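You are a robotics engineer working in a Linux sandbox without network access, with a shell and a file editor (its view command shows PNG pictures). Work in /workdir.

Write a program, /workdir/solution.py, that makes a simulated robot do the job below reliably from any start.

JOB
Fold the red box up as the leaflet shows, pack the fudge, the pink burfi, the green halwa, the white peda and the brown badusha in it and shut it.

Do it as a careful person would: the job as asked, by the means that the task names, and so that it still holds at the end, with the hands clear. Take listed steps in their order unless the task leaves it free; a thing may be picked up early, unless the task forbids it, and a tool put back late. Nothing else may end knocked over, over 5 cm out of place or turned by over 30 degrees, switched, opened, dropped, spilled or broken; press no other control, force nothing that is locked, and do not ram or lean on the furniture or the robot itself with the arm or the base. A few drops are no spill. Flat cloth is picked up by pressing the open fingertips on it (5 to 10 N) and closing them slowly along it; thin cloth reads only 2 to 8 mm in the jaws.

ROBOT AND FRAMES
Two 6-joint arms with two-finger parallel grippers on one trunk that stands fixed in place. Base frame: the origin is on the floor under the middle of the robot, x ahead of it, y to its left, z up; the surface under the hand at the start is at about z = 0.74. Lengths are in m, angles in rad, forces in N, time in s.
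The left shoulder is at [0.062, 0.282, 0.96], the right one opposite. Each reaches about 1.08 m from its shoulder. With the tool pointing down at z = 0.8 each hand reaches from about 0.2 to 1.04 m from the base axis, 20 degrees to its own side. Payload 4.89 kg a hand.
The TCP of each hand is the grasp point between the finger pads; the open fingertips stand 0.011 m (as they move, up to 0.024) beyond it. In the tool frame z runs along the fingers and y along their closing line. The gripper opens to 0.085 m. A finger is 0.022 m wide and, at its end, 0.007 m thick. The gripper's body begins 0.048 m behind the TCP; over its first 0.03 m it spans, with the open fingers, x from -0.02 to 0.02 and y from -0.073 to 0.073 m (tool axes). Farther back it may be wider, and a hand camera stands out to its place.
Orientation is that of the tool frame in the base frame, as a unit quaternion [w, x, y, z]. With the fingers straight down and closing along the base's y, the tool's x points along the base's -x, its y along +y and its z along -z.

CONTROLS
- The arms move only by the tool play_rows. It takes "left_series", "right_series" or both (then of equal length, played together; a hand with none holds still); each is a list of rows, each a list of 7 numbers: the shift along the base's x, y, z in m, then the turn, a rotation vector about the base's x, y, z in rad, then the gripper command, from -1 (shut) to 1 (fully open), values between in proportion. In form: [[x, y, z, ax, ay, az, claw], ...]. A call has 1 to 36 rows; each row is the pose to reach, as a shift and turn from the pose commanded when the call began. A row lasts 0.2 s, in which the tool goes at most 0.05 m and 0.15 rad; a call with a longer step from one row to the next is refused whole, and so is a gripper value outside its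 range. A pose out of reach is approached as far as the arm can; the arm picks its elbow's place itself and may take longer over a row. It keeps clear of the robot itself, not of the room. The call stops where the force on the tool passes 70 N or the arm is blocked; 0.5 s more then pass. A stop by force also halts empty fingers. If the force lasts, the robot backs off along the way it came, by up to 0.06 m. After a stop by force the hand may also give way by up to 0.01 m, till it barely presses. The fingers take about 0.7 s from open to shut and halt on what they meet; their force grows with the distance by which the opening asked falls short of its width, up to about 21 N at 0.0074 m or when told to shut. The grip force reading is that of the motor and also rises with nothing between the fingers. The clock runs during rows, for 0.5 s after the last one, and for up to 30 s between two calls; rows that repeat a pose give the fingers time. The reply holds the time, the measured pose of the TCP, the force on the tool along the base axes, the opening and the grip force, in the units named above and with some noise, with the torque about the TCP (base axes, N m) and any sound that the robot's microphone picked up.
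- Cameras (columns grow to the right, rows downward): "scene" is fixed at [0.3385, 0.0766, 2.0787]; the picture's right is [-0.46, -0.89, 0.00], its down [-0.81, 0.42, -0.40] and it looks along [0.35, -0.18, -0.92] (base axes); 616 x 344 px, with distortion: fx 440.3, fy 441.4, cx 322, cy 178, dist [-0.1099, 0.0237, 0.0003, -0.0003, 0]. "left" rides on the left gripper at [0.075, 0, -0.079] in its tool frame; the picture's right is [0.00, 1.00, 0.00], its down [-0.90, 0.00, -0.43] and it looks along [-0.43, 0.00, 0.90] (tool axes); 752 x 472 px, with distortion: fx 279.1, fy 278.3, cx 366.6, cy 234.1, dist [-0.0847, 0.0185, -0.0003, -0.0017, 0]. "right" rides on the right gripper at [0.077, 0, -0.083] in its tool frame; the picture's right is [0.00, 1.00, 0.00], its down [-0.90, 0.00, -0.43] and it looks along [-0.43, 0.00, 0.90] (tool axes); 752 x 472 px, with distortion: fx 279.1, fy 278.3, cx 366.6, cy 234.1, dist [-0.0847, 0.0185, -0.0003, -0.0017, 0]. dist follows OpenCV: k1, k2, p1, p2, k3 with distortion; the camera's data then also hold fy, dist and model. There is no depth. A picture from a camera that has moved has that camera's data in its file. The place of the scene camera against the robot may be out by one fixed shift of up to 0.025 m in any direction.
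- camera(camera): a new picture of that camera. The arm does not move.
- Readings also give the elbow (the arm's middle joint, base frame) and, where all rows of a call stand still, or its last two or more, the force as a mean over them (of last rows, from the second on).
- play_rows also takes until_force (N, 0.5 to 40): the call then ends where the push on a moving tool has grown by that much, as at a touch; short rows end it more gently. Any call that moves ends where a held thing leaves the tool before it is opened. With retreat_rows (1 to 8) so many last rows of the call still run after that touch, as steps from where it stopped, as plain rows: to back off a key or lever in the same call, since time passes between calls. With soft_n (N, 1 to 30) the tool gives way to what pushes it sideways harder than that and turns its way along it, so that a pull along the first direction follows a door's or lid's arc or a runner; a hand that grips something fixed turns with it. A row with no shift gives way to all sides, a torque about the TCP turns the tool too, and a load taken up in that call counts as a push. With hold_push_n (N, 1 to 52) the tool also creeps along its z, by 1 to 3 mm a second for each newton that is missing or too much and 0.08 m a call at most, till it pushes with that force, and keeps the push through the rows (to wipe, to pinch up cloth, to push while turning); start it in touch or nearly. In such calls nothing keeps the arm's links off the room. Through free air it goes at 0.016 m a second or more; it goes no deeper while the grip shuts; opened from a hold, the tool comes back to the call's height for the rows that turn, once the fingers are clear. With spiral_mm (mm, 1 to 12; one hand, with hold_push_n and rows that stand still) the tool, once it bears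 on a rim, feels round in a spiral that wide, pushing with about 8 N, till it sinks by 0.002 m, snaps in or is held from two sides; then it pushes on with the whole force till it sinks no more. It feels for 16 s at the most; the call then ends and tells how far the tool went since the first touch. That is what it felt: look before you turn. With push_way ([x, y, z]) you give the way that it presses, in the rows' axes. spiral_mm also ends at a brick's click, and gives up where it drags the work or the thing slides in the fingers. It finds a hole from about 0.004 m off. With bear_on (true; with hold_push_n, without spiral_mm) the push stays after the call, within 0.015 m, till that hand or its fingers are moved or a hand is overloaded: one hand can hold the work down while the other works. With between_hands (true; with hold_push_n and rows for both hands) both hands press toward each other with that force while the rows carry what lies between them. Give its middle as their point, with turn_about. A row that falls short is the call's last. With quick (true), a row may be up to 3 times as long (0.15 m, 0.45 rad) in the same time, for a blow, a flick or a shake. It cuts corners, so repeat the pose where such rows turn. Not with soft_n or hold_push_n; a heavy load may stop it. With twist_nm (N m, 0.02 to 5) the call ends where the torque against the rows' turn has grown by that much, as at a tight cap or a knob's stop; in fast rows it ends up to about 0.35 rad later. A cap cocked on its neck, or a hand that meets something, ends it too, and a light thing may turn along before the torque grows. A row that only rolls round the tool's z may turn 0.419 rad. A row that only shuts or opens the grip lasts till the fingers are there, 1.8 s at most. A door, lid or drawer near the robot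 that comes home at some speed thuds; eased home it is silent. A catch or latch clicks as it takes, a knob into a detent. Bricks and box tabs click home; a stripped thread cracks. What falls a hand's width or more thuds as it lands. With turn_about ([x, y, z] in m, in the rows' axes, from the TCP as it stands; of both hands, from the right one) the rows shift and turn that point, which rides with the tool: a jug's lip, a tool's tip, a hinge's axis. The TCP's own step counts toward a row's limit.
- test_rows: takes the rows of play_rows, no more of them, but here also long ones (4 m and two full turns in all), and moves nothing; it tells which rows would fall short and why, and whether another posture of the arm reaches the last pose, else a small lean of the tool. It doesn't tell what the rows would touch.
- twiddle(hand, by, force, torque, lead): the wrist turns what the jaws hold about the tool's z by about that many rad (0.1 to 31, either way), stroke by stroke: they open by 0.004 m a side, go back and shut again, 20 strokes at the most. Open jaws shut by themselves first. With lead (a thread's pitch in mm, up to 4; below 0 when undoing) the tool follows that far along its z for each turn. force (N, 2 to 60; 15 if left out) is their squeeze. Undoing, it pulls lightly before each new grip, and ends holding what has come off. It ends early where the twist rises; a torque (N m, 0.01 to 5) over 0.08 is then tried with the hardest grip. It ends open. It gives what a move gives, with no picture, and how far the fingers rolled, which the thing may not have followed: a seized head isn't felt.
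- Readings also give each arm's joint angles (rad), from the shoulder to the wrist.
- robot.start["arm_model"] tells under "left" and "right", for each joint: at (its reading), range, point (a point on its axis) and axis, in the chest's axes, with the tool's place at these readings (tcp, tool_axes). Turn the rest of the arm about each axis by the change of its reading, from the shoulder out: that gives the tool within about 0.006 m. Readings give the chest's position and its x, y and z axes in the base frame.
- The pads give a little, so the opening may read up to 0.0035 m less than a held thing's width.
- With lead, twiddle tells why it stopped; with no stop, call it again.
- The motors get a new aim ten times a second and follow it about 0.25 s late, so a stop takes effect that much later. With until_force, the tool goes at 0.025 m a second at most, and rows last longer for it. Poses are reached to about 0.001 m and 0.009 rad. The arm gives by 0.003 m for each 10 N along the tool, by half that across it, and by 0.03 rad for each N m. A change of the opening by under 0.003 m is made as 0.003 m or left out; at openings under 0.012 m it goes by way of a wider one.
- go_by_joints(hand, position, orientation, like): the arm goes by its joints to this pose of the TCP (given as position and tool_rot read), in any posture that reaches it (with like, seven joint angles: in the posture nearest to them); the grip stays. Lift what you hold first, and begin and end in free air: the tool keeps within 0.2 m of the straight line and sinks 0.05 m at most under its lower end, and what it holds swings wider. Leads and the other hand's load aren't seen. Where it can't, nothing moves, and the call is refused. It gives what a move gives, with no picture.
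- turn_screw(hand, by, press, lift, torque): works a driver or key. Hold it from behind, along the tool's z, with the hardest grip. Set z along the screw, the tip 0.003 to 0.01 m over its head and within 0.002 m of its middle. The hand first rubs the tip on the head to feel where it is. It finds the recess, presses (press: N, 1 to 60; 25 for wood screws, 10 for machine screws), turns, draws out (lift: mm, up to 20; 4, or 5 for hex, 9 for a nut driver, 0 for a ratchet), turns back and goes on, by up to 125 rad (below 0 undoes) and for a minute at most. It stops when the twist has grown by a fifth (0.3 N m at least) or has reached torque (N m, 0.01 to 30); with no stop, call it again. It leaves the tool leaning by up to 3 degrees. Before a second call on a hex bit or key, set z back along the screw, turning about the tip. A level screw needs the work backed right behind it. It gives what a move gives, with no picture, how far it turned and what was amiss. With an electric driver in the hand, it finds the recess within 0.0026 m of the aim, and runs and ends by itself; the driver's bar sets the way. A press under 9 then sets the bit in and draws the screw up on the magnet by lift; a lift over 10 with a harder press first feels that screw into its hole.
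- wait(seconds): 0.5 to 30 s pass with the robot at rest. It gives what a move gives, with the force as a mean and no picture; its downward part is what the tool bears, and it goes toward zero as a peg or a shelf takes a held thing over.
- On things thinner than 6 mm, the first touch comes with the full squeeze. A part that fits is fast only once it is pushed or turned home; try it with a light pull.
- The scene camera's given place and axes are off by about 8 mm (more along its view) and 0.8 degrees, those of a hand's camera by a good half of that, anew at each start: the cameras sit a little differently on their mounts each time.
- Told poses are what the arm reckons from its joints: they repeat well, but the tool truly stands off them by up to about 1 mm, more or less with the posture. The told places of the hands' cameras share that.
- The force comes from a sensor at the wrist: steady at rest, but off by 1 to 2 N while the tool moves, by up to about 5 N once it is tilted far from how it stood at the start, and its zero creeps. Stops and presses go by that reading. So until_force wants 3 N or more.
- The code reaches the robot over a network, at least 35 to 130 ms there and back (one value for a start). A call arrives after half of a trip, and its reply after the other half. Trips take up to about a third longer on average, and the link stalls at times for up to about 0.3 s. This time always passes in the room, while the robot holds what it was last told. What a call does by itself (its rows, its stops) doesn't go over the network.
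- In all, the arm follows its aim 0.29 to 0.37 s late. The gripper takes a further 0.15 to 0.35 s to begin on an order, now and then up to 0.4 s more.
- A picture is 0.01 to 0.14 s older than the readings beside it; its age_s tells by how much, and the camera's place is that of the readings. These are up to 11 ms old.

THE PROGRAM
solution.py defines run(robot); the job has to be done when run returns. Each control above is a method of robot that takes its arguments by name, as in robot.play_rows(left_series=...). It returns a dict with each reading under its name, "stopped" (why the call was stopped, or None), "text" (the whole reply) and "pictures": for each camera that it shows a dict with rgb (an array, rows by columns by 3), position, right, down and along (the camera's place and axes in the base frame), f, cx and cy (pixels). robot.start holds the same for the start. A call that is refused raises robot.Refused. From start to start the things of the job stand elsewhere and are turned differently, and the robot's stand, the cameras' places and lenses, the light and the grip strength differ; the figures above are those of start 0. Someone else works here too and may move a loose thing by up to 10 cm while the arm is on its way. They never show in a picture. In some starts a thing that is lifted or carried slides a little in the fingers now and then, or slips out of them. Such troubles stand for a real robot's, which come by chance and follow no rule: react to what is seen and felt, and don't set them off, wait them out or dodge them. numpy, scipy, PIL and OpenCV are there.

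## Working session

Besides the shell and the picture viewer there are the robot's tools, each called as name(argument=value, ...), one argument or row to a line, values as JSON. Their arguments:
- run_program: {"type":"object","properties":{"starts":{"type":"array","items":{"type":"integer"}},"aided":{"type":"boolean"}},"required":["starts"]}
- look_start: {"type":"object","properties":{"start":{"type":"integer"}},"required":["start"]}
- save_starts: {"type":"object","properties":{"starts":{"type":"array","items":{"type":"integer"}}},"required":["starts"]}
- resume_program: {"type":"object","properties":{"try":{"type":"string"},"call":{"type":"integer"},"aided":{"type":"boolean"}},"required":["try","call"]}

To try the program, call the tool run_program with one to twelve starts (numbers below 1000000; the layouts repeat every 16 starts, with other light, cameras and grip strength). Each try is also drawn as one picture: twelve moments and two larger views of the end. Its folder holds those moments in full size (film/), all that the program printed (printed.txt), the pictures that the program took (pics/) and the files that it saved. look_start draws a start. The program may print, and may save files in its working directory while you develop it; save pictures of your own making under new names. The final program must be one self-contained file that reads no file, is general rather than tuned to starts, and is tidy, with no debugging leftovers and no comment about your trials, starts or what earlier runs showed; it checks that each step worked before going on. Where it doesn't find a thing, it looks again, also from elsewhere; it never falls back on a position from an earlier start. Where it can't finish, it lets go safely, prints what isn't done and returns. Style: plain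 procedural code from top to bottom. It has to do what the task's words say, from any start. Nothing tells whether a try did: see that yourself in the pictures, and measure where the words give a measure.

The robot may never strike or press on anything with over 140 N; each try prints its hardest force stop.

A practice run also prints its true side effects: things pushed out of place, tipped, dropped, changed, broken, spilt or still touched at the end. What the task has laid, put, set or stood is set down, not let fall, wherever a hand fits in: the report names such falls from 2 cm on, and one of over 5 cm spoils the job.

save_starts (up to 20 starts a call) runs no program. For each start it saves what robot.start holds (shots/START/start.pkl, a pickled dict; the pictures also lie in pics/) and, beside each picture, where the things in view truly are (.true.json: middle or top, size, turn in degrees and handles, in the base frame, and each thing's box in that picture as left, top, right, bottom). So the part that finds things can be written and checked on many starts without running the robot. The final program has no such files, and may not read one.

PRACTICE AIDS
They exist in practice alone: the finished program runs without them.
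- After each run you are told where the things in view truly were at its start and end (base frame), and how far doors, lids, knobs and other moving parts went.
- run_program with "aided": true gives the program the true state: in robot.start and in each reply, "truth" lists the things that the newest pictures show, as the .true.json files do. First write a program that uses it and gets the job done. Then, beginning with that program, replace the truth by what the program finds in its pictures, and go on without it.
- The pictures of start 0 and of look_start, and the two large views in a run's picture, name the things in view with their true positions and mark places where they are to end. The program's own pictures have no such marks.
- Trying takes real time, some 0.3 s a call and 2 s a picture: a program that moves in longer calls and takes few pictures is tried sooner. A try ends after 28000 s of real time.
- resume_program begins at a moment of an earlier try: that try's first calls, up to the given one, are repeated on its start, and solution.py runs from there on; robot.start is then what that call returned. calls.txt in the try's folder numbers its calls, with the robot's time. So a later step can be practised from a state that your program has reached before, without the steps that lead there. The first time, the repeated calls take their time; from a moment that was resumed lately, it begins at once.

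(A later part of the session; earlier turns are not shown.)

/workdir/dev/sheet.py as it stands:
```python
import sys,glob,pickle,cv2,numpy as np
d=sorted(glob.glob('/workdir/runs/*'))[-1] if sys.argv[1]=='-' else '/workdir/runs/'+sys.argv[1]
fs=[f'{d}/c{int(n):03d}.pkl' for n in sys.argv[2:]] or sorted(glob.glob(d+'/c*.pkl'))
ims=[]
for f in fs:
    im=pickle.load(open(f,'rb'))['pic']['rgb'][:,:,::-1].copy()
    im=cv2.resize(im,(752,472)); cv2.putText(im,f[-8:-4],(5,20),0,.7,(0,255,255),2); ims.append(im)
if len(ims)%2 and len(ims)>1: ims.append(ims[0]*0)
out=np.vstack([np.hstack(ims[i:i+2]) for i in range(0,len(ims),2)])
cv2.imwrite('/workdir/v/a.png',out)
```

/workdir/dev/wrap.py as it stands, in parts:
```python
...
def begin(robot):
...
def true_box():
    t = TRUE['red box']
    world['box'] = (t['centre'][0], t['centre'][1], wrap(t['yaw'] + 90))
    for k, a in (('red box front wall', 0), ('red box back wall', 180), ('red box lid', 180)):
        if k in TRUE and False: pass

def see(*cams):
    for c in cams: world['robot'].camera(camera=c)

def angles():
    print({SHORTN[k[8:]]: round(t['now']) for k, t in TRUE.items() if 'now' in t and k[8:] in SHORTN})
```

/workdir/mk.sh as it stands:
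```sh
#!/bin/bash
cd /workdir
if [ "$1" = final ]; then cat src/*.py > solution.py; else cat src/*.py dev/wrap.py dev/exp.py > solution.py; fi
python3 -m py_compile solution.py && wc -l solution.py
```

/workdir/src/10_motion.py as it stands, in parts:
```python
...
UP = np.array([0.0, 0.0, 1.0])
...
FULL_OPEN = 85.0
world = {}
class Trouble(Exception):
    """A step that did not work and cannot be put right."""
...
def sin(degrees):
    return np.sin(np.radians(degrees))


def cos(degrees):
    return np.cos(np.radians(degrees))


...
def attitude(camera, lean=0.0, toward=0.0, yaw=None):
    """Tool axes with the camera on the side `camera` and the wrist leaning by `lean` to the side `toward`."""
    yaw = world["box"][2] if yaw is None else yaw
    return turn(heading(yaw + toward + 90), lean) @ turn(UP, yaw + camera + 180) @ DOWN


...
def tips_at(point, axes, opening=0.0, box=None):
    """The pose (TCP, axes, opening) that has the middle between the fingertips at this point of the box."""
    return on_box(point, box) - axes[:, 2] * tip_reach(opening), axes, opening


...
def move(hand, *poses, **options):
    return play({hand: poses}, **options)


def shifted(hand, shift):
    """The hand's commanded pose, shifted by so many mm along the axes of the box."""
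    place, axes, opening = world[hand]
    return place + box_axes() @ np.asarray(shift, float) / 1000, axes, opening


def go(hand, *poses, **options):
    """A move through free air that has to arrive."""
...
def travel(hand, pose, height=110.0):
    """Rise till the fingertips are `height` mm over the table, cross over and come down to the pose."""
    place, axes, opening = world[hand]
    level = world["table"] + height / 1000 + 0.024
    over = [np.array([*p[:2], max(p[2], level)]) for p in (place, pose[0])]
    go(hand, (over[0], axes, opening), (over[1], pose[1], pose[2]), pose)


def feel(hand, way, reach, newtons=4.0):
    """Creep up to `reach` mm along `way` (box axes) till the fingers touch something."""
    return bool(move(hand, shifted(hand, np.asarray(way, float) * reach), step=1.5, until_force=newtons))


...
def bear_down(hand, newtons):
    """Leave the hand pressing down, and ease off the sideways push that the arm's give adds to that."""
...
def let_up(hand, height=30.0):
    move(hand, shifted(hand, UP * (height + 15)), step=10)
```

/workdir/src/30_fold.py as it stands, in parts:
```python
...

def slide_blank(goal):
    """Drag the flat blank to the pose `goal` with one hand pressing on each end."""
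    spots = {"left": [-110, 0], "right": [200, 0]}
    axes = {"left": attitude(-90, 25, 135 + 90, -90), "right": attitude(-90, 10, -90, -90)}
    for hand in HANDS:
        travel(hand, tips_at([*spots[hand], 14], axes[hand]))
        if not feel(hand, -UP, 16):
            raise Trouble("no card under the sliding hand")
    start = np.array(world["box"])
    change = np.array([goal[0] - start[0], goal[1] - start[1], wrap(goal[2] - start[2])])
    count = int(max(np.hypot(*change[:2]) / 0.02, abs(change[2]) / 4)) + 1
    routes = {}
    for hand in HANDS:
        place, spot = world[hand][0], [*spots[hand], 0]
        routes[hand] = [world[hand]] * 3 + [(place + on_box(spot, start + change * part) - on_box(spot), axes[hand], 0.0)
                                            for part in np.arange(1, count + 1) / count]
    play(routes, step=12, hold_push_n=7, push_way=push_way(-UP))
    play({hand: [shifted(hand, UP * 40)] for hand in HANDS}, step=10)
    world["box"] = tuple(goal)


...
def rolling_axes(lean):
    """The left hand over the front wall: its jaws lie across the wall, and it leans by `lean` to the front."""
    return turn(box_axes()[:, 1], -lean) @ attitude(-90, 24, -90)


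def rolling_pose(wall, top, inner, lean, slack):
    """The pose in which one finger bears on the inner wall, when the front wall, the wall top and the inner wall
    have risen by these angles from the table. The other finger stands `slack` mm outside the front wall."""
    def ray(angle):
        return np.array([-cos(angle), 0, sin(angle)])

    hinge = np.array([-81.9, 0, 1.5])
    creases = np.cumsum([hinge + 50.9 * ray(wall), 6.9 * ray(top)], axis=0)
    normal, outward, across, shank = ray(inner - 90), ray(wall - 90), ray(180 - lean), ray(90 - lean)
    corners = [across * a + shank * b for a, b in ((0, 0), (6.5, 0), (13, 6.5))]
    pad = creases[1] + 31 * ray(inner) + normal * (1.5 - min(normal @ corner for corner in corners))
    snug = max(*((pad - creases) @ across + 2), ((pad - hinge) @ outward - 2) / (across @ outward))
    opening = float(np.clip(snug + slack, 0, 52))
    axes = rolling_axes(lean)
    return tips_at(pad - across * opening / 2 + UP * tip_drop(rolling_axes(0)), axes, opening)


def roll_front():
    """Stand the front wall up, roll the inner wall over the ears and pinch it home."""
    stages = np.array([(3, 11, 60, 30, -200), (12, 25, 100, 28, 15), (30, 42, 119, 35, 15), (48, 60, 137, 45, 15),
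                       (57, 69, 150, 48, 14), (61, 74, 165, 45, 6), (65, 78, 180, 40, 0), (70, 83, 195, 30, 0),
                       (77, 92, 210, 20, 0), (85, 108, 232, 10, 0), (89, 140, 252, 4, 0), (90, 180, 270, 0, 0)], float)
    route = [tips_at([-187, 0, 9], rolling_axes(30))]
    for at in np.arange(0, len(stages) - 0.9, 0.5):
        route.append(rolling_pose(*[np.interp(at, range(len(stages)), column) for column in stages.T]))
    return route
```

```bash
cd /workdir && ./lg
```

```text
1 t256  l(-80.5 0.6 63.7) F(-0.4 -0.1 1.4) w10.3 g0.0 box=(0 0 9 y0 t5) BW=5 LBE=83 RBE=86 RFE=79 LFE=81 FW=-1 IW=67 WT=1 LS=92 RS=92 
2 t0 see CAM right 
3 t258  r(82.3 0.7 32.6) F(-0.3 1.3 10.2) w88.0 g0.0 box=(0 0 10 y0 t6) BW=6 
4 t259  r(82.3 0.6 35.5) F(1.1 1.6 7.9) w88.0 g0.2 box=(-1 0 4 y0 t2) BW=2 LBE=79 RBE=82 LS=90 RS=90 
5 t260  r(82.3 0.4 38.9) F(0.9 1.4 7.3) w88.0 g0.0 box=(-1 0 3 y0 t1) BW=1 LS=87 RS=87 
6 t262  r(82.1 0.2 42.3) F(0.3 1.2 6.7) w88.0 g0.0 LBE=78 RBE=81 LFE=80 LS=84 RS=84 
7 t263  r(82.0 -0.2 45.3) F(1.0 0.8 4.7) w87.6 g0.1 box=(-1 0 2 y0 t0) RBE=80 LBE=77 BW=0 FW=0 RS=81 LS=81 
8 t264  r(82.7 -0.6 49.2) F(1.2 0.4 3.9) w87.6 g0.1 RS=77 LS=78 
9 t266  r(82.6 -0.8 52.6) F(1.1 -0.4 2.9) w87.1 g0.8 RS=74 LS=75 
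10 t267  r(82.9 -0.8 56.8) F(0.8 -0.3 2.9) w86.5 g0.5 RS=70 LS=70 
11 t268  r(82.7 -1.0 84.6) F(0.5 -0.7 0.1) w85.1 g0.0 RBE=79 
12 t272  l(-80.2 0.9 63.0) F(-0.5 -0.1 1.0) w10.3 g0.0 r(82.7 -0.8 84.9) F(0.6 -0.6 -0.4) w85.1 g0.1 
13 t297  l(-80.2 0.9 63.0) F(-0.6 0.3 1.3) w10.3 g0.1 r(82.7 -0.8 84.9) F(0.6 -0.6 -0.2) w85.1 g0.0 
14 t299  r(82.9 -0.3 57.0) F(1.4 -0.6 4.3) w86.0 g1.6 LBE=76 RS=72 LS=72 
15 t300  r(83.0 -0.2 53.2) F(0.8 -0.4 4.5) w86.9 g0.5 RS=77 LS=76 
16 t302  r(83.2 -0.6 49.0) F(0.8 -0.1 4.4) w87.6 g0.3 RS=81 LS=81 
17 t304  r(82.8 -0.3 45.4) F(0.6 0.6 5.7) w88.0 g0.0 box=(-1 0 1 y0 t0) RS=85 LS=84 
18 t305  r(82.8 -0.3 42.4) F(1.1 1.3 7.8) w88.0 g0.1 RS=88 LS=88 
19 t307  r(83.1 -0.0 39.0) F(0.6 1.2 8.4) w88.0 g0.1 LS=91 RS=92 
20 t308  r(82.8 -0.3 38.1) F(0.8 -1.2 14.3) w88.0 g0.1 box=(-1 0 2 y0 t0) LS=92 
21 t310  r(83.1 0.9 37.0) F(0.8 -0.9 19.4) w88.0 g0.1 
22 t312  r(82.7 2.0 33.8) F(1.3 -0.8 20.2) w88.0 g0.1 
23 t313  r(82.3 -0.9 73.2) F(0.5 -0.1 -0.6) w85.1 g0.2 box=(-1 -2 2 y0 t0) RS=76 LS=76 
24 t316  l(-80.2 0.6 63.6) F(-0.1 0.3 1.3) w10.3 g0.2 r(82.3 -0.8 73.1) F(0.7 -0.1 -0.5) w85.1 g0.0 
```

```bash
cd /workdir
python3 - <<'E'
s=open('src/30_fold.py').read()
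a=s.index('def roll_front')
s=s[:a]+'''def crease_inner_wall():
    """The way that folds the raised inner wall over on the flat front wall."""
    route = [tips_at([-205, 0, 14], rolling_axes(0))]
    for angle in (30, 45, 60, 75):
        route.append(tips_at([-139.7 - 49 * cos(angle) - 13.5, 0, 49 * sin(angle) - 10], rolling_axes(0)))
    return route + [rolling_pose(0, 13, inner, 0, -200, 35) for inner in (95, 110, 125, 140, 152, 162, 145, 125)]


def roll_front():
    """Stand the front wall up, roll the inner wall over the ears and pinch it home."""
    stages = np.array([(8, 20, 112, 20, 15), (28, 40, 128, 35, 15), (45, 57, 144, 45, 15),
                       (56, 68, 155, 48, 13), (63, 76, 166, 45, 5), (68, 81, 180, 38, 0), (72, 85, 195, 30, 0),
                       (78, 93, 210, 20, 0), (85, 108, 232, 10, 0), (89, 140, 252, 4, 0), (90, 180, 270, 0, 0)], float)
    route = []
    for at in np.arange(0, len(stages) - 0.9, 0.5):
        route.append(rolling_pose(*[np.interp(at, range(len(stages)), column) for column in stages.T]))
    return route
'''
s=s.replace("def rolling_pose(wall, top, inner, lean, slack):","def rolling_pose(wall, top, inner, lean, slack, lever=31.0):").replace("creases[1] + 31 * ray(inner)","creases[1] + lever * ray(inner)")
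open('src/30_fold.py','w').write(s)
E
cat > dev/exp.py <<'E'

def run(robot):
    begin(robot); true_box()
    for pose in crease_inner_wall(): move('left', pose, step=8, loaded=True)
    route = roll_front()
    for k, pose in enumerate(route):
        move('left', pose, step=8, loaded=True)
        if k in (11, 15, 19): see('left')
    move('left', (*world['left'][:2], 0.0), loaded=True)
    see('left')
    angles()
E
./mk.sh
```

```text
421 solution.py
```

resume_program(
  try="022_start3",
  call=85,
  aided=true,
)

```text
start 3: the program ran to its end; ended at 258 s after 39 calls; force stops 0; side effects: wr sweet box is still touched; picture: runs/025_start3/film.png
truly, at the start (base frame, m): red box middle [0.792, -0.128, 0.741], turned -160.0 degrees; fudge middle [0.74, 0.254, 0.755], turned -111.0 degrees; red box inside top [0.793, -0.13, 0.743], turned -160.0 degrees; pink burfi middle [0.794, 0.237, 0.754], turned -118.0 degrees; green halwa middle [0.843, 0.208, 0.754], turned -112.0 degrees; white peda middle [0.896, 0.191, 0.753], turned -114.0 degrees; brown badusha middle [0.945, 0.163, 0.754], turned -114.0 degrees; red box right side middle [0.696, -0.163, 0.741], turned to -0.0 degrees (shut 90.0, open 0.0); red box right front ear middle [0.659, -0.062, 0.741], turned to -0.0 degrees (shut 90.0, open 0.0); red box right back ear middle [0.733, -0.263, 0.741], turned to 0.0 degrees (shut 90.0, open 0.0); red box front wall middle [0.755, -0.027, 0.741], turned to -0.0 degrees (shut 90.0, open 0.0); red box wall top middle [0.745, 0.0, 0.741], turned to -0.0 degrees (shut 90.0, open 0.0)
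truly, at the end (base frame, m): red box middle [0.793, -0.198, 0.741], turned -174.0 degrees; fudge middle [0.74, 0.254, 0.755], turned -111.0 degrees; red box inside top [0.793, -0.199, 0.743], turned -174.0 degrees; pink burfi middle [0.794, 0.237, 0.754], turned -118.0 degrees; green halwa middle [0.843, 0.208, 0.754], turned -112.0 degrees; white peda middle [0.896, 0.191, 0.753], turned -114.0 degrees; brown badusha middle [0.945, 0.163, 0.754], turned -114.0 degrees; red box right front ear middle [0.726, -0.12, 0.775], turned to 79.1 degrees (shut 90.0, open 0.0); red box front wall middle [0.782, -0.091, 0.742], turned to -0.0 degrees (shut 90.0, open 0.0); red box left back ear middle [0.861, -0.275, 0.776], turned to 79.4 degrees (shut 90.0, open 0.0); red box back wall middle [0.804, -0.304, 0.741], turned to 0.0 degrees (shut 90.0, open 0.0); red box inner wall middle [0.778, -0.055, 0.767], turned to 79.9 degrees (shut 90.0, open 0.0); red box left front ear middle [0.844, -0.109, 0.776], turned to 80.4 degrees (shut 90.0, open 0.0); red box wall top middle [0.779, -0.062, 0.742], turned to 0.7 degrees (shut 90.0, open 0.0); red box right back ear middle [0.743, -0.286, 0.775], turned to 81.1 degrees (shut 90.0, open 0.0); red box left side middle [0.879, -0.189, 0.765], turned to 67.8 degrees (shut 90.0, open 0.0)
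truly, parts that move: red box right side turns from 90 (shut) to 0 (open) degrees: -0 at the start, -0 to 69.5 on the way, 69.5 at the end; red box right front ear turns from 90 (shut) to 0 (open) degrees: -0 at the start, -0 to 79.1 on the way, 79.1 at the end; red box right back ear turns from 90 (shut) to 0 (open) degrees: 0 at the start, 0 to 81.1 on the way, 81.1 at the end; red box front wall turns from 90 (shut) to 0 (open) degrees: -0 at the start, -0 to 8.2 on the way, -0 at the end; red box wall top turns from 90 (shut) to 0 (open) degrees: -0 at the start, -0 to 11.6 on the way, 0.7 at the end; red box left back ear turns from 90 (shut) to 0 (open) degrees: 79.4 at the start, 79.4 to 79.4 on the way, 79.4 at the end; red box back wall turns from 90 (shut) to 0 (open) degrees: 0 at the start, 0 to 0 on the way, 0 at the end; red box inner wall turns from 90 (shut) to 0 (open) degrees: 25 at the start, 25 to 137.9 on the way, 79.9 at the end
{'LBE': 79, 'BW': 0, 'IW': 80, 'RBE': 81, 'LS': 68, 'WT': 1, 'RS': 70, 'FW': 0, 'LFE': 80, 'RFE': 79}
```

```bash
cd /workdir && ./lg
```

```text
1 t212  l(-205.0 0.3 14.0) F(-0.7 0.5 0.9) box=(0 0 1 y0 t0) IW=25 LBE=79 RBE=81 LS=68 RS=70 RFE=79 
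2 t213  l(-196.1 0.0 14.2) F(-3.5 0.6 2.0) 
3 t214  l(-189.7 0.0 25.4) F(-6.0 -0.6 3.6) IW=37 WT=3 
4 t216  l(-179.3 0.6 33.6) F(-4.9 -0.2 3.2) IW=49 WT=8 
5 t217  l(-166.6 0.6 38.7) F(-3.5 1.1 2.9) IW=62 WT=12 LFE=80 
6 t218  l(-177.0 0.7 41.8) F(-2.0 0.8 2.5) w51.9 g0.0 IW=77 WT=11 FW=5 
7 t219  l(-164.9 0.3 42.6) F(-3.1 1.8 1.9) w51.9 g0.0 IW=91 FW=8 
8 t220  l(-153.4 -0.0 39.4) F(-3.3 1.1 1.7) w52.4 g0.0 IW=106 
9 t221  l(-143.5 0.4 33.1) F(-3.3 0.6 2.2) w53.2 g0.0 IW=120 FW=7 
10 t223  l(-137.2 -0.0 27.1) F(-3.1 0.4 2.2) w53.7 g0.1 IW=129 FW=4 
11 t224  l(-133.9 -0.1 20.4) F(-2.5 1.3 3.3) w53.9 g0.0 IW=138 WT=10 FW=0 
12 t225  l(-140.5 -0.0 30.0) F(-1.9 0.1 1.7) w53.2 g0.0 IW=129 WT=8 FW=2 
13 t226  l(-152.8 -0.2 39.4) F(-1.4 -0.3 1.1) w52.4 g0.0 IW=116 WT=6 FW=3 
14 t227  l(-158.4 -0.1 35.8) F(-0.7 -0.6 2.6) w52.4 g0.0 IW=103 WT=5 
15 t229  l(-148.5 0.0 41.5) F(-2.3 0.6 2.6) w52.4 g0.0 IW=106 FW=6 
16 t230  l(-137.0 0.1 43.6) F(-2.0 0.0 2.5) w52.4 g0.0 IW=72 WT=1 FW=1 
17 t232  l(-126.2 0.2 46.0) F(-3.7 -0.6 3.5) w49.5 g0.7 IW=83 WT=2 FW=0 
18 t233  l(-115.6 0.1 48.6) F(-4.9 -0.1 3.8) w49.5 g1.2 IW=106 WT=4 FW=2 
19 t234  l(-109.4 -0.1 48.7) F(-6.3 0.1 3.4) w49.9 g1.2 IW=120 WT=6 FW=5 
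20 t235  l(-103.1 -0.2 50.2) F(-5.3 -0.6 3.6) w49.5 g1.2 IW=129 FW=4 WT=7 
21 t236  l(-97.0 -0.0 50.6) F(-4.6 -0.6 3.7) w44.9 g0.3 IW=132 FW=3 WT=8 
22 t238  l(-92.1 0.2 50.8) F(-4.3 1.1 3.8) w41.1 g0.1 IW=135 FW=2 
23 t240  l(-88.3 0.4 50.5) F(-4.2 -0.4 3.7) w38.5 g0.4 IW=136 WT=7 
24 t241  l(-84.9 0.4 49.7) F(-3.4 0.3 3.6) w34.3 g0.4 IW=138 
25 t242  l(-82.2 -0.6 48.3) F(-1.3 -0.7 4.7) w34.1 g0.1 IW=134 FW=0 WT=5 
26 t0 see CAM left 
27 t244  l(-81.5 -0.2 45.2) F(-2.4 0.1 3.5) w31.2 g0.2 WT=6 
28 t245  l(-79.8 -0.2 44.5) F(-2.3 0.0 3.4) w31.2 g0.1 IW=133 
29 t247  l(-77.8 -0.3 42.1) F(-1.2 0.3 2.2) w27.9 g0.1 IW=80 WT=1 
30 t248  l(-76.3 0.2 38.9) F(-1.1 0.3 1.7) w25.3 g0.1 
31 t0 see CAM left 
32 t250  l(-75.8 0.6 36.0) F(-0.8 0.6 1.9) w22.0 g0.0 
33 t251  l(-75.2 0.0 33.5) F(-0.7 0.4 1.6) w22.0 g0.0 
34 t253  l(-76.3 0.1 30.4) F(-0.6 0.3 1.6) w18.0 g0.0 
35 t254  l(-76.8 0.5 27.1) F(-0.4 0.3 1.6) w14.7 g0.1 
36 t0 see CAM left 
37 t256  l(-78.5 0.2 24.0) F(-0.4 -0.1 1.4) w9.9 g0.2 
38 t257  l(-79.0 -0.6 23.9) F(-0.1 0.5 1.1) 
39 t0 see CAM left 
```

```bash
cd /workdir
python3 - <<'E'
s=open('src/30_fold.py').read()
a=s.index('def crease_inner_wall')
s=s[:a]+'''def crease_inner_wall():
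    """The way that folds the raised inner wall over on the flat front wall."""
    route = [tips_at([-205, 0, 14], rolling_axes(0))]
    for angle in (30, 45, 60, 75):
        route.append(tips_at([-139.7 - 49 * cos(angle) - 13.5, 0, 49 * sin(angle) - 10], rolling_axes(0)))
    for angle in (95, 110, 125, 140, 152, 164, 145, 125, 100, 75):
        route.append(tips_at([-139.7 - 35 * cos(angle) - np.interp(angle, [90, 135], [14.5, 8]), 0,
                              35 * sin(angle) + 3], rolling_axes(0)))
    return route


def lifting_pose(wall, opening):
    """The pose that has the inner wall between the jaws, when the front wall has risen by this angle."""
    lean = np.interp(wall, [0, 90], [0, -10])
    return tips_at([-81.9 - 57.8 * cos(wall) - 27 * sin(lean), 0, 1.5 + 57.8 * sin(wall) + 27], rolling_axes(lean), opening)


def roll_front():
    """Stand the front wall up, roll the inner wall over the ears and pinch it home."""
    stages = np.array([(42, 48, 105, 45, 30), (44, 50, 128, 50, 25), (46, 52, 147, 52, 15), (52, 58, 150, 52, 0),
                       (62, 68, 156, 48, 0), (69, 76, 166, 44, 0), (72, 80, 180, 38, 0), (74, 84, 196, 30, 0),
                       (79, 91, 212, 20, 0), (85, 108, 232, 10, 0), (89, 140, 252, 4, 0), (90, 180, 270, 0, 0)], float)
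    route = []
    for at in np.arange(0, len(stages) - 0.9, 0.5):
        route.append(rolling_pose(*[np.interp(at, range(len(stages)), column) for column in stages.T]))
    return route
'''
open('src/30_fold.py','w').write(s)
E
cat > dev/exp.py <<'E'

def run(robot):
    begin(robot); true_box()
    go('left', shifted('left', [0, 0, 60]), tips_at([-145, 0, 75], rolling_axes(0), 40), tips_at([-144, 0, 28], rolling_axes(0), 40))
    move('left', lifting_pose(0, 0), loaded=True)
    for w in range(15, 91, 15): move('left', lifting_pose(w, 0), step=8, loaded=True)
    move('left', *[lifting_pose(w, 0) for w in (75, 60, 48)], step=8, loaded=True)
    move('left', lifting_pose(48, 45), loaded=True)
    route = roll_front()
    go('left', shifted('left', [0, 0, 35]), shifted('left', [-45, 0, 35]), route[0])
    see('left')
    for k, pose in enumerate(route[1:]):
        move('left', pose, step=8, loaded=True)
        if k in (9, 15): see('left')
    move('left', (*world['left'][:2], 0.0), loaded=True)
    see('left')
    angles()
E
./mk.sh; tail -1 runs/025_start3/calls.txt
```

```text
436 solution.py
124 257.5 s camera
```

resume_program(
  try="025_start3",
  call=124,
  aided=true,
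)

```text
start 3: the program ran to its end; ended at 304 s after 38 calls; force stops 0; side effects: wr sweet box is still touched; wr sweet box front is still touched; wr sweet box roll is still touched; wr sweet box inner is still touched; picture: runs/026_start3/film.png
truly, at the start (base frame, m): red box middle [0.792, -0.128, 0.741], turned -160.0 degrees; fudge middle [0.74, 0.254, 0.755], turned -111.0 degrees; red box inside top [0.793, -0.13, 0.743], turned -160.0 degrees; pink burfi middle [0.794, 0.237, 0.754], turned -118.0 degrees; green halwa middle [0.843, 0.208, 0.754], turned -112.0 degrees; white peda middle [0.896, 0.191, 0.753], turned -114.0 degrees; brown badusha middle [0.945, 0.163, 0.754], turned -114.0 degrees; red box right side middle [0.696, -0.163, 0.741], turned to -0.0 degrees (shut 90.0, open 0.0); red box right front ear middle [0.659, -0.062, 0.741], turned to -0.0 degrees (shut 90.0, open 0.0); red box right back ear middle [0.733, -0.263, 0.741], turned to 0.0 degrees (shut 90.0, open 0.0); red box front wall middle [0.755, -0.027, 0.741], turned to -0.0 degrees (shut 90.0, open 0.0); red box wall top middle [0.745, 0.0, 0.741], turned to -0.0 degrees (shut 90.0, open 0.0)
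truly, at the end (base frame, m): red box middle [0.793, -0.197, 0.741], turned -174.0 degrees; fudge middle [0.74, 0.254, 0.755], turned -111.0 degrees; pink burfi middle [0.794, 0.237, 0.754], turned -118.0 degrees; green halwa middle [0.843, 0.208, 0.754], turned -112.0 degrees; white peda middle [0.896, 0.191, 0.753], turned -114.0 degrees; brown badusha middle [0.945, 0.163, 0.754], turned -114.0 degrees; red box wall top middle [0.784, -0.119, 0.796], turned to 2.2 degrees (shut 90.0, open 0.0); red box inner wall middle [0.787, -0.144, 0.795], turned to 94.7 degrees (shut 90.0, open 0.0); red box left back ear middle [0.852, -0.275, 0.769], turned to 79.3 degrees (shut 90.0, open 0.0); red box front wall middle [0.784, -0.117, 0.767], turned to 92.9 degrees (shut 90.0, open 0.0); red box back wall middle [0.804, -0.304, 0.741], turned to 0.0 degrees (shut 90.0, open 0.0); red box right front ear middle [0.729, -0.145, 0.769], turned to 132.0 degrees (shut 90.0, open 0.0); red box right back ear middle [0.75, -0.285, 0.77], turned to 81.0 degrees (shut 90.0, open 0.0); red box left front ear middle [0.845, -0.134, 0.769], turned to 135.7 degrees (shut 90.0, open 0.0); red box left side middle [0.871, -0.189, 0.767], turned to 84.8 degrees (shut 90.0, open 0.0); red box right side middle [0.714, -0.205, 0.767], turned to 84.5 degrees (shut 90.0, open 0.0)
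truly, parts that move: red box right side turns from 90 (shut) to 0 (open) degrees: -0 at the start, -0 to 84.5 on the way, 84.5 at the end; red box right front ear turns from 90 (shut) to 0 (open) degrees: -0 at the start, -0 to 132 on the way, 132 at the end; red box right back ear turns from 90 (shut) to 0 (open) degrees: 0 at the start, 0 to 81.1 on the way, 81 at the end; red box front wall turns from 90 (shut) to 0 (open) degrees: -0 at the start, -0 to 93.7 on the way, 92.9 at the end; red box wall top turns from 90 (shut) to 0 (open) degrees: -0 at the start, -1.7 to 11.6 on the way, 2.2 at the end; red box left back ear turns from 90 (shut) to 0 (open) degrees: 79.4 at the start, 79.3 to 79.4 on the way, 79.3 at the end; red box back wall turns from 90 (shut) to 0 (open) degrees: 0 at the start, 0 to 0 on the way, 0 at the end; red box inner wall turns from 90 (shut) to 0 (open) degrees: 25 at the start, 13.3 to 137.9 on the way, 94.7 at the end
{'RFE': 132, 'FW': 93, 'LBE': 79, 'BW': 0, 'IW': 95, 'LFE': 136, 'WT': 2, 'RBE': 81, 'LS': 85}
```

```bash
cd /workdir && ./lg
```

```text
1 t260  l(-143.8 0.1 28.3) F(-0.5 0.3 1.9) w40.0 g0.1 box=(0 0 1 y0 t0) IW=80 WT=1 LBE=79 RBE=81 RFE=79 LS=68 LFE=80 
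2 t261  l(-139.5 0.6 29.1) F(0.7 3.2 1.7) w2.9 g23.7 IW=88 WT=2 
3 t262  l(-137.0 0.7 42.3) F(-2.0 1.2 -1.2) w2.9 g24.0 IW=76 FW=13 
4 t264  l(-130.5 0.6 57.1) F(-1.6 1.7 -1.0) w2.9 g23.8 IW=63 FW=29 
5 t265  l(-120.2 0.5 69.2) F(-1.7 1.2 -2.4) w2.9 g23.8 IW=50 WT=0 FW=44 
6 t266  l(-108.7 0.5 77.9) F(-2.5 0.6 -0.9) w3.3 g23.8 IW=39 WT=-1 FW=59 
7 t267  l(-94.2 0.4 83.8) F(-3.6 0.1 0.0) w3.3 g24.0 IW=27 WT=-2 FW=74 RFE=83 LFE=82 
8 t269  l(-77.9 0.3 86.2) F(-3.3 1.0 -1.3) w3.3 g23.7 IW=13 FW=89 RFE=89 LFE=89 
9 t271  l(-117.6 0.3 72.1) F(-0.0 1.7 0.5) w2.9 g23.9 IW=47 WT=-1 FW=48 RFE=79 LFE=80 
10 t273  l(-117.7 0.7 71.5) F(-0.2 0.2 1.1) w44.9 g0.1 IW=48 WT=0 FW=42 
11 t276  l(-139.7 0.1 57.4) F(-3.4 -0.9 4.9) w51.9 g0.9 IW=82 WT=3 FW=28 
12 t0 see CAM left 
13 t277  l(-130.7 0.6 55.3) F(-3.0 -0.3 4.6) w51.9 g1.2 IW=88 FW=30 
14 t278  l(-121.9 0.5 51.3) F(-3.6 -0.0 4.5) w51.9 g0.4 IW=94 WT=4 FW=32 
15 t279  l(-116.7 0.6 47.9) F(-3.0 -0.2 5.1) w51.9 g1.0 IW=99 WT=5 FW=34 
16 t281  l(-111.6 0.1 45.7) F(-3.4 0.9 4.2) w49.3 g1.3 IW=103 FW=36 
17 t282  l(-106.3 -0.1 50.2) F(-3.2 -0.8 3.6) w41.6 g0.9 IW=100 FW=42 
18 t284  l(-101.8 0.4 54.1) F(-3.3 -0.8 4.3) w34.8 g0.1 WT=4 IW=93 FW=55 
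19 t285  l(-97.8 0.0 55.9) F(-4.0 0.0 4.3) w34.8 g0.2 IW=90 FW=59 
20 t286  l(-93.2 0.3 57.2) F(-4.5 1.0 4.2) w35.6 g0.9 IW=88 FW=64 RFE=82 LFE=84 
21 t287  l(-89.4 0.1 57.2) F(-5.2 1.3 6.0) w36.1 g2.2 FW=68 RFE=88 LFE=90 
22 t288  l(-86.3 0.2 57.2) F(-4.6 -0.8 7.6) w36.1 g2.7 FW=72 RFE=93 LFE=95 
23 t0 see CAM left 
24 t289  l(-83.1 0.1 57.2) F(-3.3 1.3 10.6) w36.1 g3.4 FW=75 RFE=98 LFE=100 
25 t290  l(-81.4 0.2 57.3) F(-1.7 -0.3 12.4) w36.3 g4.0 IW=87 FW=77 RFE=101 LFE=103 LS=69 
26 t292  l(-79.1 0.2 57.6) F(-0.3 0.4 17.8) w35.6 g6.4 IW=88 FW=79 RFE=105 LFE=107 LS=70 
27 t293  l(-77.4 0.4 58.2) F(2.3 -1.9 22.9) w35.2 g9.4 FW=80 RFE=108 LFE=110 LS=71 
28 t295  l(-74.1 0.1 58.2) F(4.6 -0.2 24.1) w34.1 g14.4 WT=3 IW=89 FW=84 RFE=113 LFE=115 LS=72 
29 t296  l(-72.2 0.1 58.7) F(6.5 0.9 28.0) w33.2 g15.4 IW=90 FW=86 RFE=117 LFE=119 LS=74 
30 t0 see CAM left 
31 t298  l(-69.2 0.1 58.3) F(9.7 1.6 28.9) w32.3 g25.7 box=(-1 0 1 y0 t0) WT=-1 IW=94 FW=89 RFE=122 LFE=125 LS=77 
32 t299  l(-66.9 0.3 58.3) F(13.2 0.6 31.5) w31.9 g25.1 IW=95 FW=91 RFE=126 LFE=130 LS=80 
33 t300  l(-65.5 0.2 57.7) F(15.4 1.5 34.8) w31.9 g24.6 FW=93 RFE=130 LFE=133 LS=82 
34 t301  l(-64.7 0.3 57.8) F(16.2 0.1 40.9) w31.7 g24.1 WT=0 FW=94 RFE=131 LFE=135 LS=83 
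35 t302  l(-64.7 0.3 58.1) F(17.2 -1.4 44.5) w31.7 g23.5 WT=1 RFE=132 LS=84 
36 t303  l(-64.8 0.0 58.2) F(19.2 0.4 48.8) w31.7 g23.5 WT=2 IW=94 FW=93 LFE=136 
37 t304  l(-65.1 -0.0 58.2) F(19.2 0.2 48.9) w31.7 g23.3 IW=95 LS=85 
38 t0 see CAM left 
```

```bash
cd /workdir && python3 dev/sheet.py 021_start3 24 23
```

```text
(no output)
```

View /workdir/v/a.png

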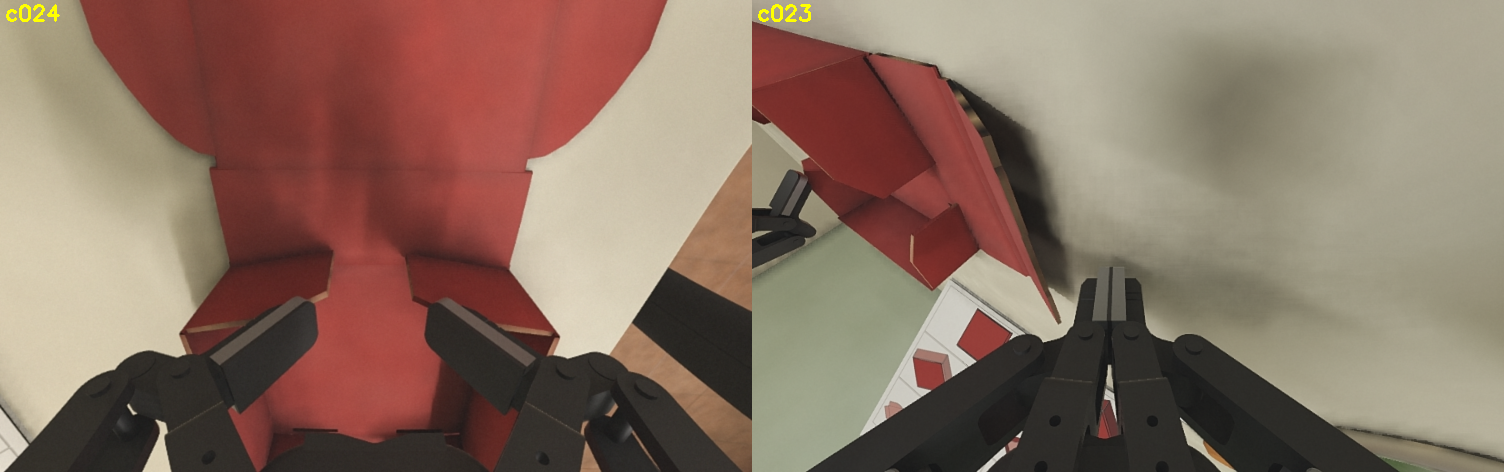

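```bash
cd /workdir
python3 - <<'E'
s=open('src/30_fold.py').read()
a=s.index('def crease_inner_wall'); 
s=s[:a]+'''def staged(stages):
    stages = np.array(stages, float)
    return [rolling_pose(*[np.interp(at, range(len(stages)), column) for column in stages.T])
            for at in np.arange(0, len(stages) - 0.9, 0.5)]


def raise_front():
    route = staged([(6, 14, 60, 30, SHUT), (25, 36, 88, 28, SHUT), (50, 61, 113, 25, SHUT), (72, 83, 135, 20, SHUT),
                    (86, 97, 149, 20, SHUT)])
    return [tips_at([-187, 0, 9], rolling_axes(30))] + route + route[-3:1:-2]


def roll_front():
    """Stand the front wall up, roll the inner wall over the ears and pinch it home."""
    return staged([(40, 42, 68, 30, 30), (55, 65, 112, 30, 25), (75, 86, 140, 30, 20), (89, 101, 160, 30, 16),
                   (91, 104, 180, 30, 7), (91, 104, 195, 27, 2), (91, 105, 212, 20, 0), (90, 110, 232, 10, 0),
                   (90, 140, 252, 4, 0), (90, 180, 270, 0, 0)])


def hold_sides_upright():
    """Press both back ears down with the open right hand, which pulls the sides upright and holds the box."""
    travel("right", tips_at([84, 0, 70], attitude(0), FULL_OPEN))
    if not feel("right", -UP, 32, 7):
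        raise Trouble("no back ears under the holding hand")
    bear_down("right", 18)
'''
s=s.replace("opening = float(np.clip(snug + slack, 0, 52))","opening = 0.0 if slack < 0 else float(np.clip(snug + slack, 0, 48))")
s=s.replace("def slide_blank","SHUT = -1\n\n\ndef slide_blank")
open('src/30_fold.py','w').write(s)
E
cat > dev/exp.py <<'E'

def run(robot):
    begin(robot); true_box()
    for pose in raise_front(): move('left', pose, step=8, loaded=True)
    route = roll_front()
    go('left', shifted('left', [-25, 0, 0]), route[0])
    let_up('right'); see('right'); true_box()
    hold_sides_upright()
    see('left')
    for k, pose in enumerate(route[1:]):
        move('left', pose, step=8, loaded=True)
        if k in (9, 15): see('left')
    move('left', (*world['left'][:2], 0.0), loaded=True)
    see('left')
    angles()
E
./mk.sh
```

```text
436 solution.py
```

resume_program(
  try="022_start3",
  call=85,
  aided=true,
)

```text
start 3: the program ran to its end; ended at 272 s after 43 calls; force stops 0; side effects: wr sweet box front is still touched; wr sweet box inner is still touched; wr sweet box right back ear is still touched; wr sweet box left back ear is still touched; picture: runs/027_start3/film.png
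truly, at the start (base frame, m): red box middle [0.792, -0.128, 0.741], turned -160.0 degrees; fudge middle [0.74, 0.254, 0.755], turned -111.0 degrees; red box inside top [0.793, -0.13, 0.743], turned -160.0 degrees; pink burfi middle [0.794, 0.237, 0.754], turned -118.0 degrees; green halwa middle [0.843, 0.208, 0.754], turned -112.0 degrees; white peda middle [0.896, 0.191, 0.753], turned -114.0 degrees; brown badusha middle [0.945, 0.163, 0.754], turned -114.0 degrees; red box right side middle [0.696, -0.163, 0.741], turned to -0.0 degrees (shut 90.0, open 0.0); red box right front ear middle [0.659, -0.062, 0.741], turned to -0.0 degrees (shut 90.0, open 0.0); red box right back ear middle [0.733, -0.263, 0.741], turned to 0.0 degrees (shut 90.0, open 0.0); red box front wall middle [0.755, -0.027, 0.741], turned to -0.0 degrees (shut 90.0, open 0.0); red box wall top middle [0.745, 0.0, 0.741], turned to -0.0 degrees (shut 90.0, open 0.0)
truly, at the end (base frame, m): red box middle [0.79, -0.197, 0.741], turned -174.0 degrees; fudge middle [0.74, 0.254, 0.755], turned -111.0 degrees; red box inside top [0.79, -0.199, 0.743], turned -174.0 degrees; pink burfi middle [0.794, 0.237, 0.754], turned -118.0 degrees; green halwa middle [0.843, 0.208, 0.754], turned -112.0 degrees; white peda middle [0.896, 0.191, 0.753], turned -114.0 degrees; brown badusha middle [0.945, 0.163, 0.754], turned -114.0 degrees; red box wall top middle [0.782, -0.119, 0.795], turned to 46.3 degrees (shut 90.0, open 0.0); red box inner wall middle [0.782, -0.124, 0.772], turned to 127.8 degrees (shut 90.0, open 0.0); red box front wall middle [0.781, -0.116, 0.767], turned to 90.7 degrees (shut 90.0, open 0.0); red box right front ear middle [0.735, -0.124, 0.766], turned to 90.2 degrees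 (shut 90.0, open 0.0); red box back wall middle [0.801, -0.304, 0.741], turned to 0.0 degrees (shut 90.0, open 0.0); red box right back ear middle [0.751, -0.284, 0.766], turned to 81.2 degrees (shut 90.0, open 0.0); red box left back ear middle [0.846, -0.275, 0.766], turned to 79.3 degrees (shut 90.0, open 0.0); red box left front ear middle [0.828, -0.114, 0.766], turned to 90.2 degrees (shut 90.0, open 0.0); red box right side middle [0.714, -0.205, 0.767], turned to 91.9 degrees (shut 90.0, open 0.0)
truly, parts that move: red box right side turns from 90 (shut) to 0 (open) degrees: -0 at the start, -0 to 92 on the way, 91.9 at the end; red box right front ear turns from 90 (shut) to 0 (open) degrees: -0 at the start, -0 to 102 on the way, 90.2 at the end; red box right back ear turns from 90 (shut) to 0 (open) degrees: 0 at the start, 0 to 81.2 on the way, 81.2 at the end; red box front wall turns from 90 (shut) to 0 (open) degrees: -0 at the start, -0 to 94.3 on the way, 90.7 at the end; red box wall top turns from 90 (shut) to 0 (open) degrees: -0 at the start, -0 to 46.3 on the way, 46.3 at the end; red box left back ear turns from 90 (shut) to 0 (open) degrees: 79.4 at the start, 78.8 to 79.4 on the way, 79.3 at the end; red box back wall turns from 90 (shut) to 0 (open) degrees: 0 at the start, 0 to 0.3 on the way, 0 at the end; red box inner wall turns from 90 (shut) to 0 (open) degrees: 25 at the start, 25 to 136.6 on the way, 127.8 at the end
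{'LBE': 79, 'BW': 0, 'IW': 128, 'RBE': 81, 'LS': 92, 'WT': 46, 'RS': 92, 'FW': 91, 'LFE': 90, 'RFE': 90}
```

```bash
cd /workdir && ./lg
```

```text
1 t212  l(-187.6 0.2 9.3) F(-2.9 0.1 2.3) box=(0 0 1 y0 t0) IW=27 LBE=79 WT=2 RBE=81 LS=68 FW=1 RS=70 RFE=79 
2 t214  l(-167.7 -0.1 30.8) F(-3.6 0.9 1.7) IW=42 WT=7 FW=9 
3 t215  l(-158.9 0.3 46.9) F(-3.0 1.2 1.3) WT=8 FW=20 LFE=80 
4 t216  l(-145.4 0.2 60.7) F(-3.6 0.2 1.0) IW=44 WT=9 FW=30 
5 t218  l(-129.4 -0.0 72.3) F(-3.5 -0.0 1.8) FW=42 
6 t219  l(-111.3 0.4 80.8) F(-3.7 0.9 2.8) IW=42 WT=8 FW=56 
7 t220  l(-96.2 -0.1 84.3) F(-3.1 1.0 3.3) FW=67 RFE=80 
8 t222  l(-80.2 -0.3 85.1) F(-2.6 1.0 3.0) IW=41 FW=79 RFE=85 LFE=85 
9 t223  l(-69.9 0.1 83.6) F(-2.8 1.0 3.1) FW=86 RFE=89 LFE=90 
10 t224  l(-60.1 0.1 81.2) F(-3.4 0.7 3.4) IW=39 WT=7 FW=94 RFE=102 LFE=102 
11 t226  l(-79.8 -0.6 84.9) F(-1.2 -0.3 3.1) IW=34 WT=5 FW=84 RFE=87 LFE=87 
12 t227  l(-111.2 0.2 80.3) F(-0.9 -0.1 2.1) IW=29 WT=3 FW=65 RFE=79 LFE=80 
13 t229  l(-145.3 0.4 60.2) F(-0.9 -0.1 3.1) IW=26 WT=1 FW=46 
14 t231  l(-165.9 -0.1 56.4) F(-1.7 -0.0 2.8) w34.8 g0.1 
15 t233 let_up r(47.1 10.0 29.0) F(0.5 -0.6 -1.1) box=(-1 -4 2 y0 t0) FW=45 
16 t0 see CAM right 
17 t235 travel<hold_sides_upright r(83.9 -0.4 70.3) F(0.3 -0.8 0.4) w85.1 g0.0 box=(0 0 2 y0 t0) 
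18 t240 feel<hold_sides_upright r(84.2 -0.4 46.4) F(0.7 -0.9 4.1) w87.6 g0.0 box=(0 0 1 y0 t0) FW=42 RFE=80 RS=84 STOP 22 (right hand): touch
19 t242 bear_down<hold_sides_upright r(84.4 -0.1 37.7) F(0.9 -5.1 11.9) w88.0 g0.0 box=(0 1 1 y0 t0) RFE=88 RS=92 LS=92 
20 t244 bear_down<hold_sides_upright r(84.1 0.1 37.2) F(0.8 -2.4 17.3) w88.0 g0.1 
21 t0 see CAM left 
22 t245  l(-148.9 3.9 66.6) F(-2.2 0.2 2.0) w44.9 g0.0 box=(0 1 2 y0 t0) FW=55 RFE=89 LFE=89 
23 t247  l(-127.8 3.9 71.0) F(-2.4 -0.0 2.9) w47.5 g0.0 IW=29 WT=3 FW=68 
24 t248  l(-110.4 4.0 71.9) F(-2.9 -0.2 2.8) w47.5 g0.1 IW=31 WT=4 FW=79 
25 t249  l(-93.8 4.1 70.1) F(-3.8 0.9 3.3) w47.5 g0.1 WT=5 IW=32 FW=90 RFE=90 LFE=90 
26 t250  l(-83.1 4.7 66.8) F(-4.6 0.5 4.6) w48.4 g0.1 box=(0 1 1 y0 t0) WT=10 IW=43 
27 t252  l(-74.1 4.6 63.7) F(-4.8 1.9 6.0) w49.3 g0.1 WT=13 IW=52 
28 t253  l(-70.6 4.9 58.8) F(-3.8 1.3 7.2) w49.5 g0.3 WT=18 IW=59 
29 t254  l(-68.6 4.8 54.7) F(-4.1 1.9 7.2) w49.5 g0.6 WT=21 IW=65 
30 t255  l(-67.2 4.4 51.9) F(-4.1 1.4 7.0) w46.4 g0.4 WT=22 IW=73 
31 t257  l(-66.9 4.1 48.3) F(-3.1 -0.6 7.3) w42.0 g1.2 WT=23 IW=83 
32 t0 see CAM left 
33 t259  l(-66.1 4.6 44.9) F(-1.8 0.6 5.3) w37.6 g0.9 WT=21 IW=90 
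34 t260  l(-67.2 4.5 42.7) F(-2.0 1.0 5.8) w34.3 g2.2 WT=20 IW=98 
35 t262  l(-68.4 4.4 39.5) F(-1.6 1.8 5.6) w30.4 g2.2 IW=110 
36 t264  l(-71.0 4.2 36.8) F(-1.2 0.0 5.0) w25.5 g1.5 IW=121 FW=89 
37 t265  l(-72.0 4.0 33.9) F(-2.0 1.5 5.8) w22.9 g2.4 WT=18 IW=130 
38 t267  l(-72.9 3.7 31.6) F(1.8 0.7 5.5) w19.1 g1.9 IW=137 FW=90 
39 t0 see CAM left 
40 t269  l(-73.7 3.8 30.5) F(3.5 0.8 9.0) w17.6 g5.8 WT=24 IW=135 
41 t270  l(-75.1 3.9 28.9) F(5.1 0.9 9.7) w14.7 g12.7 WT=34 IW=132 FW=91 
42 t272  l(-76.6 3.7 27.1) F(3.0 0.6 6.9) w11.7 g28.4 WT=45 IW=128 
43 t0 see CAM left WT=46 
```

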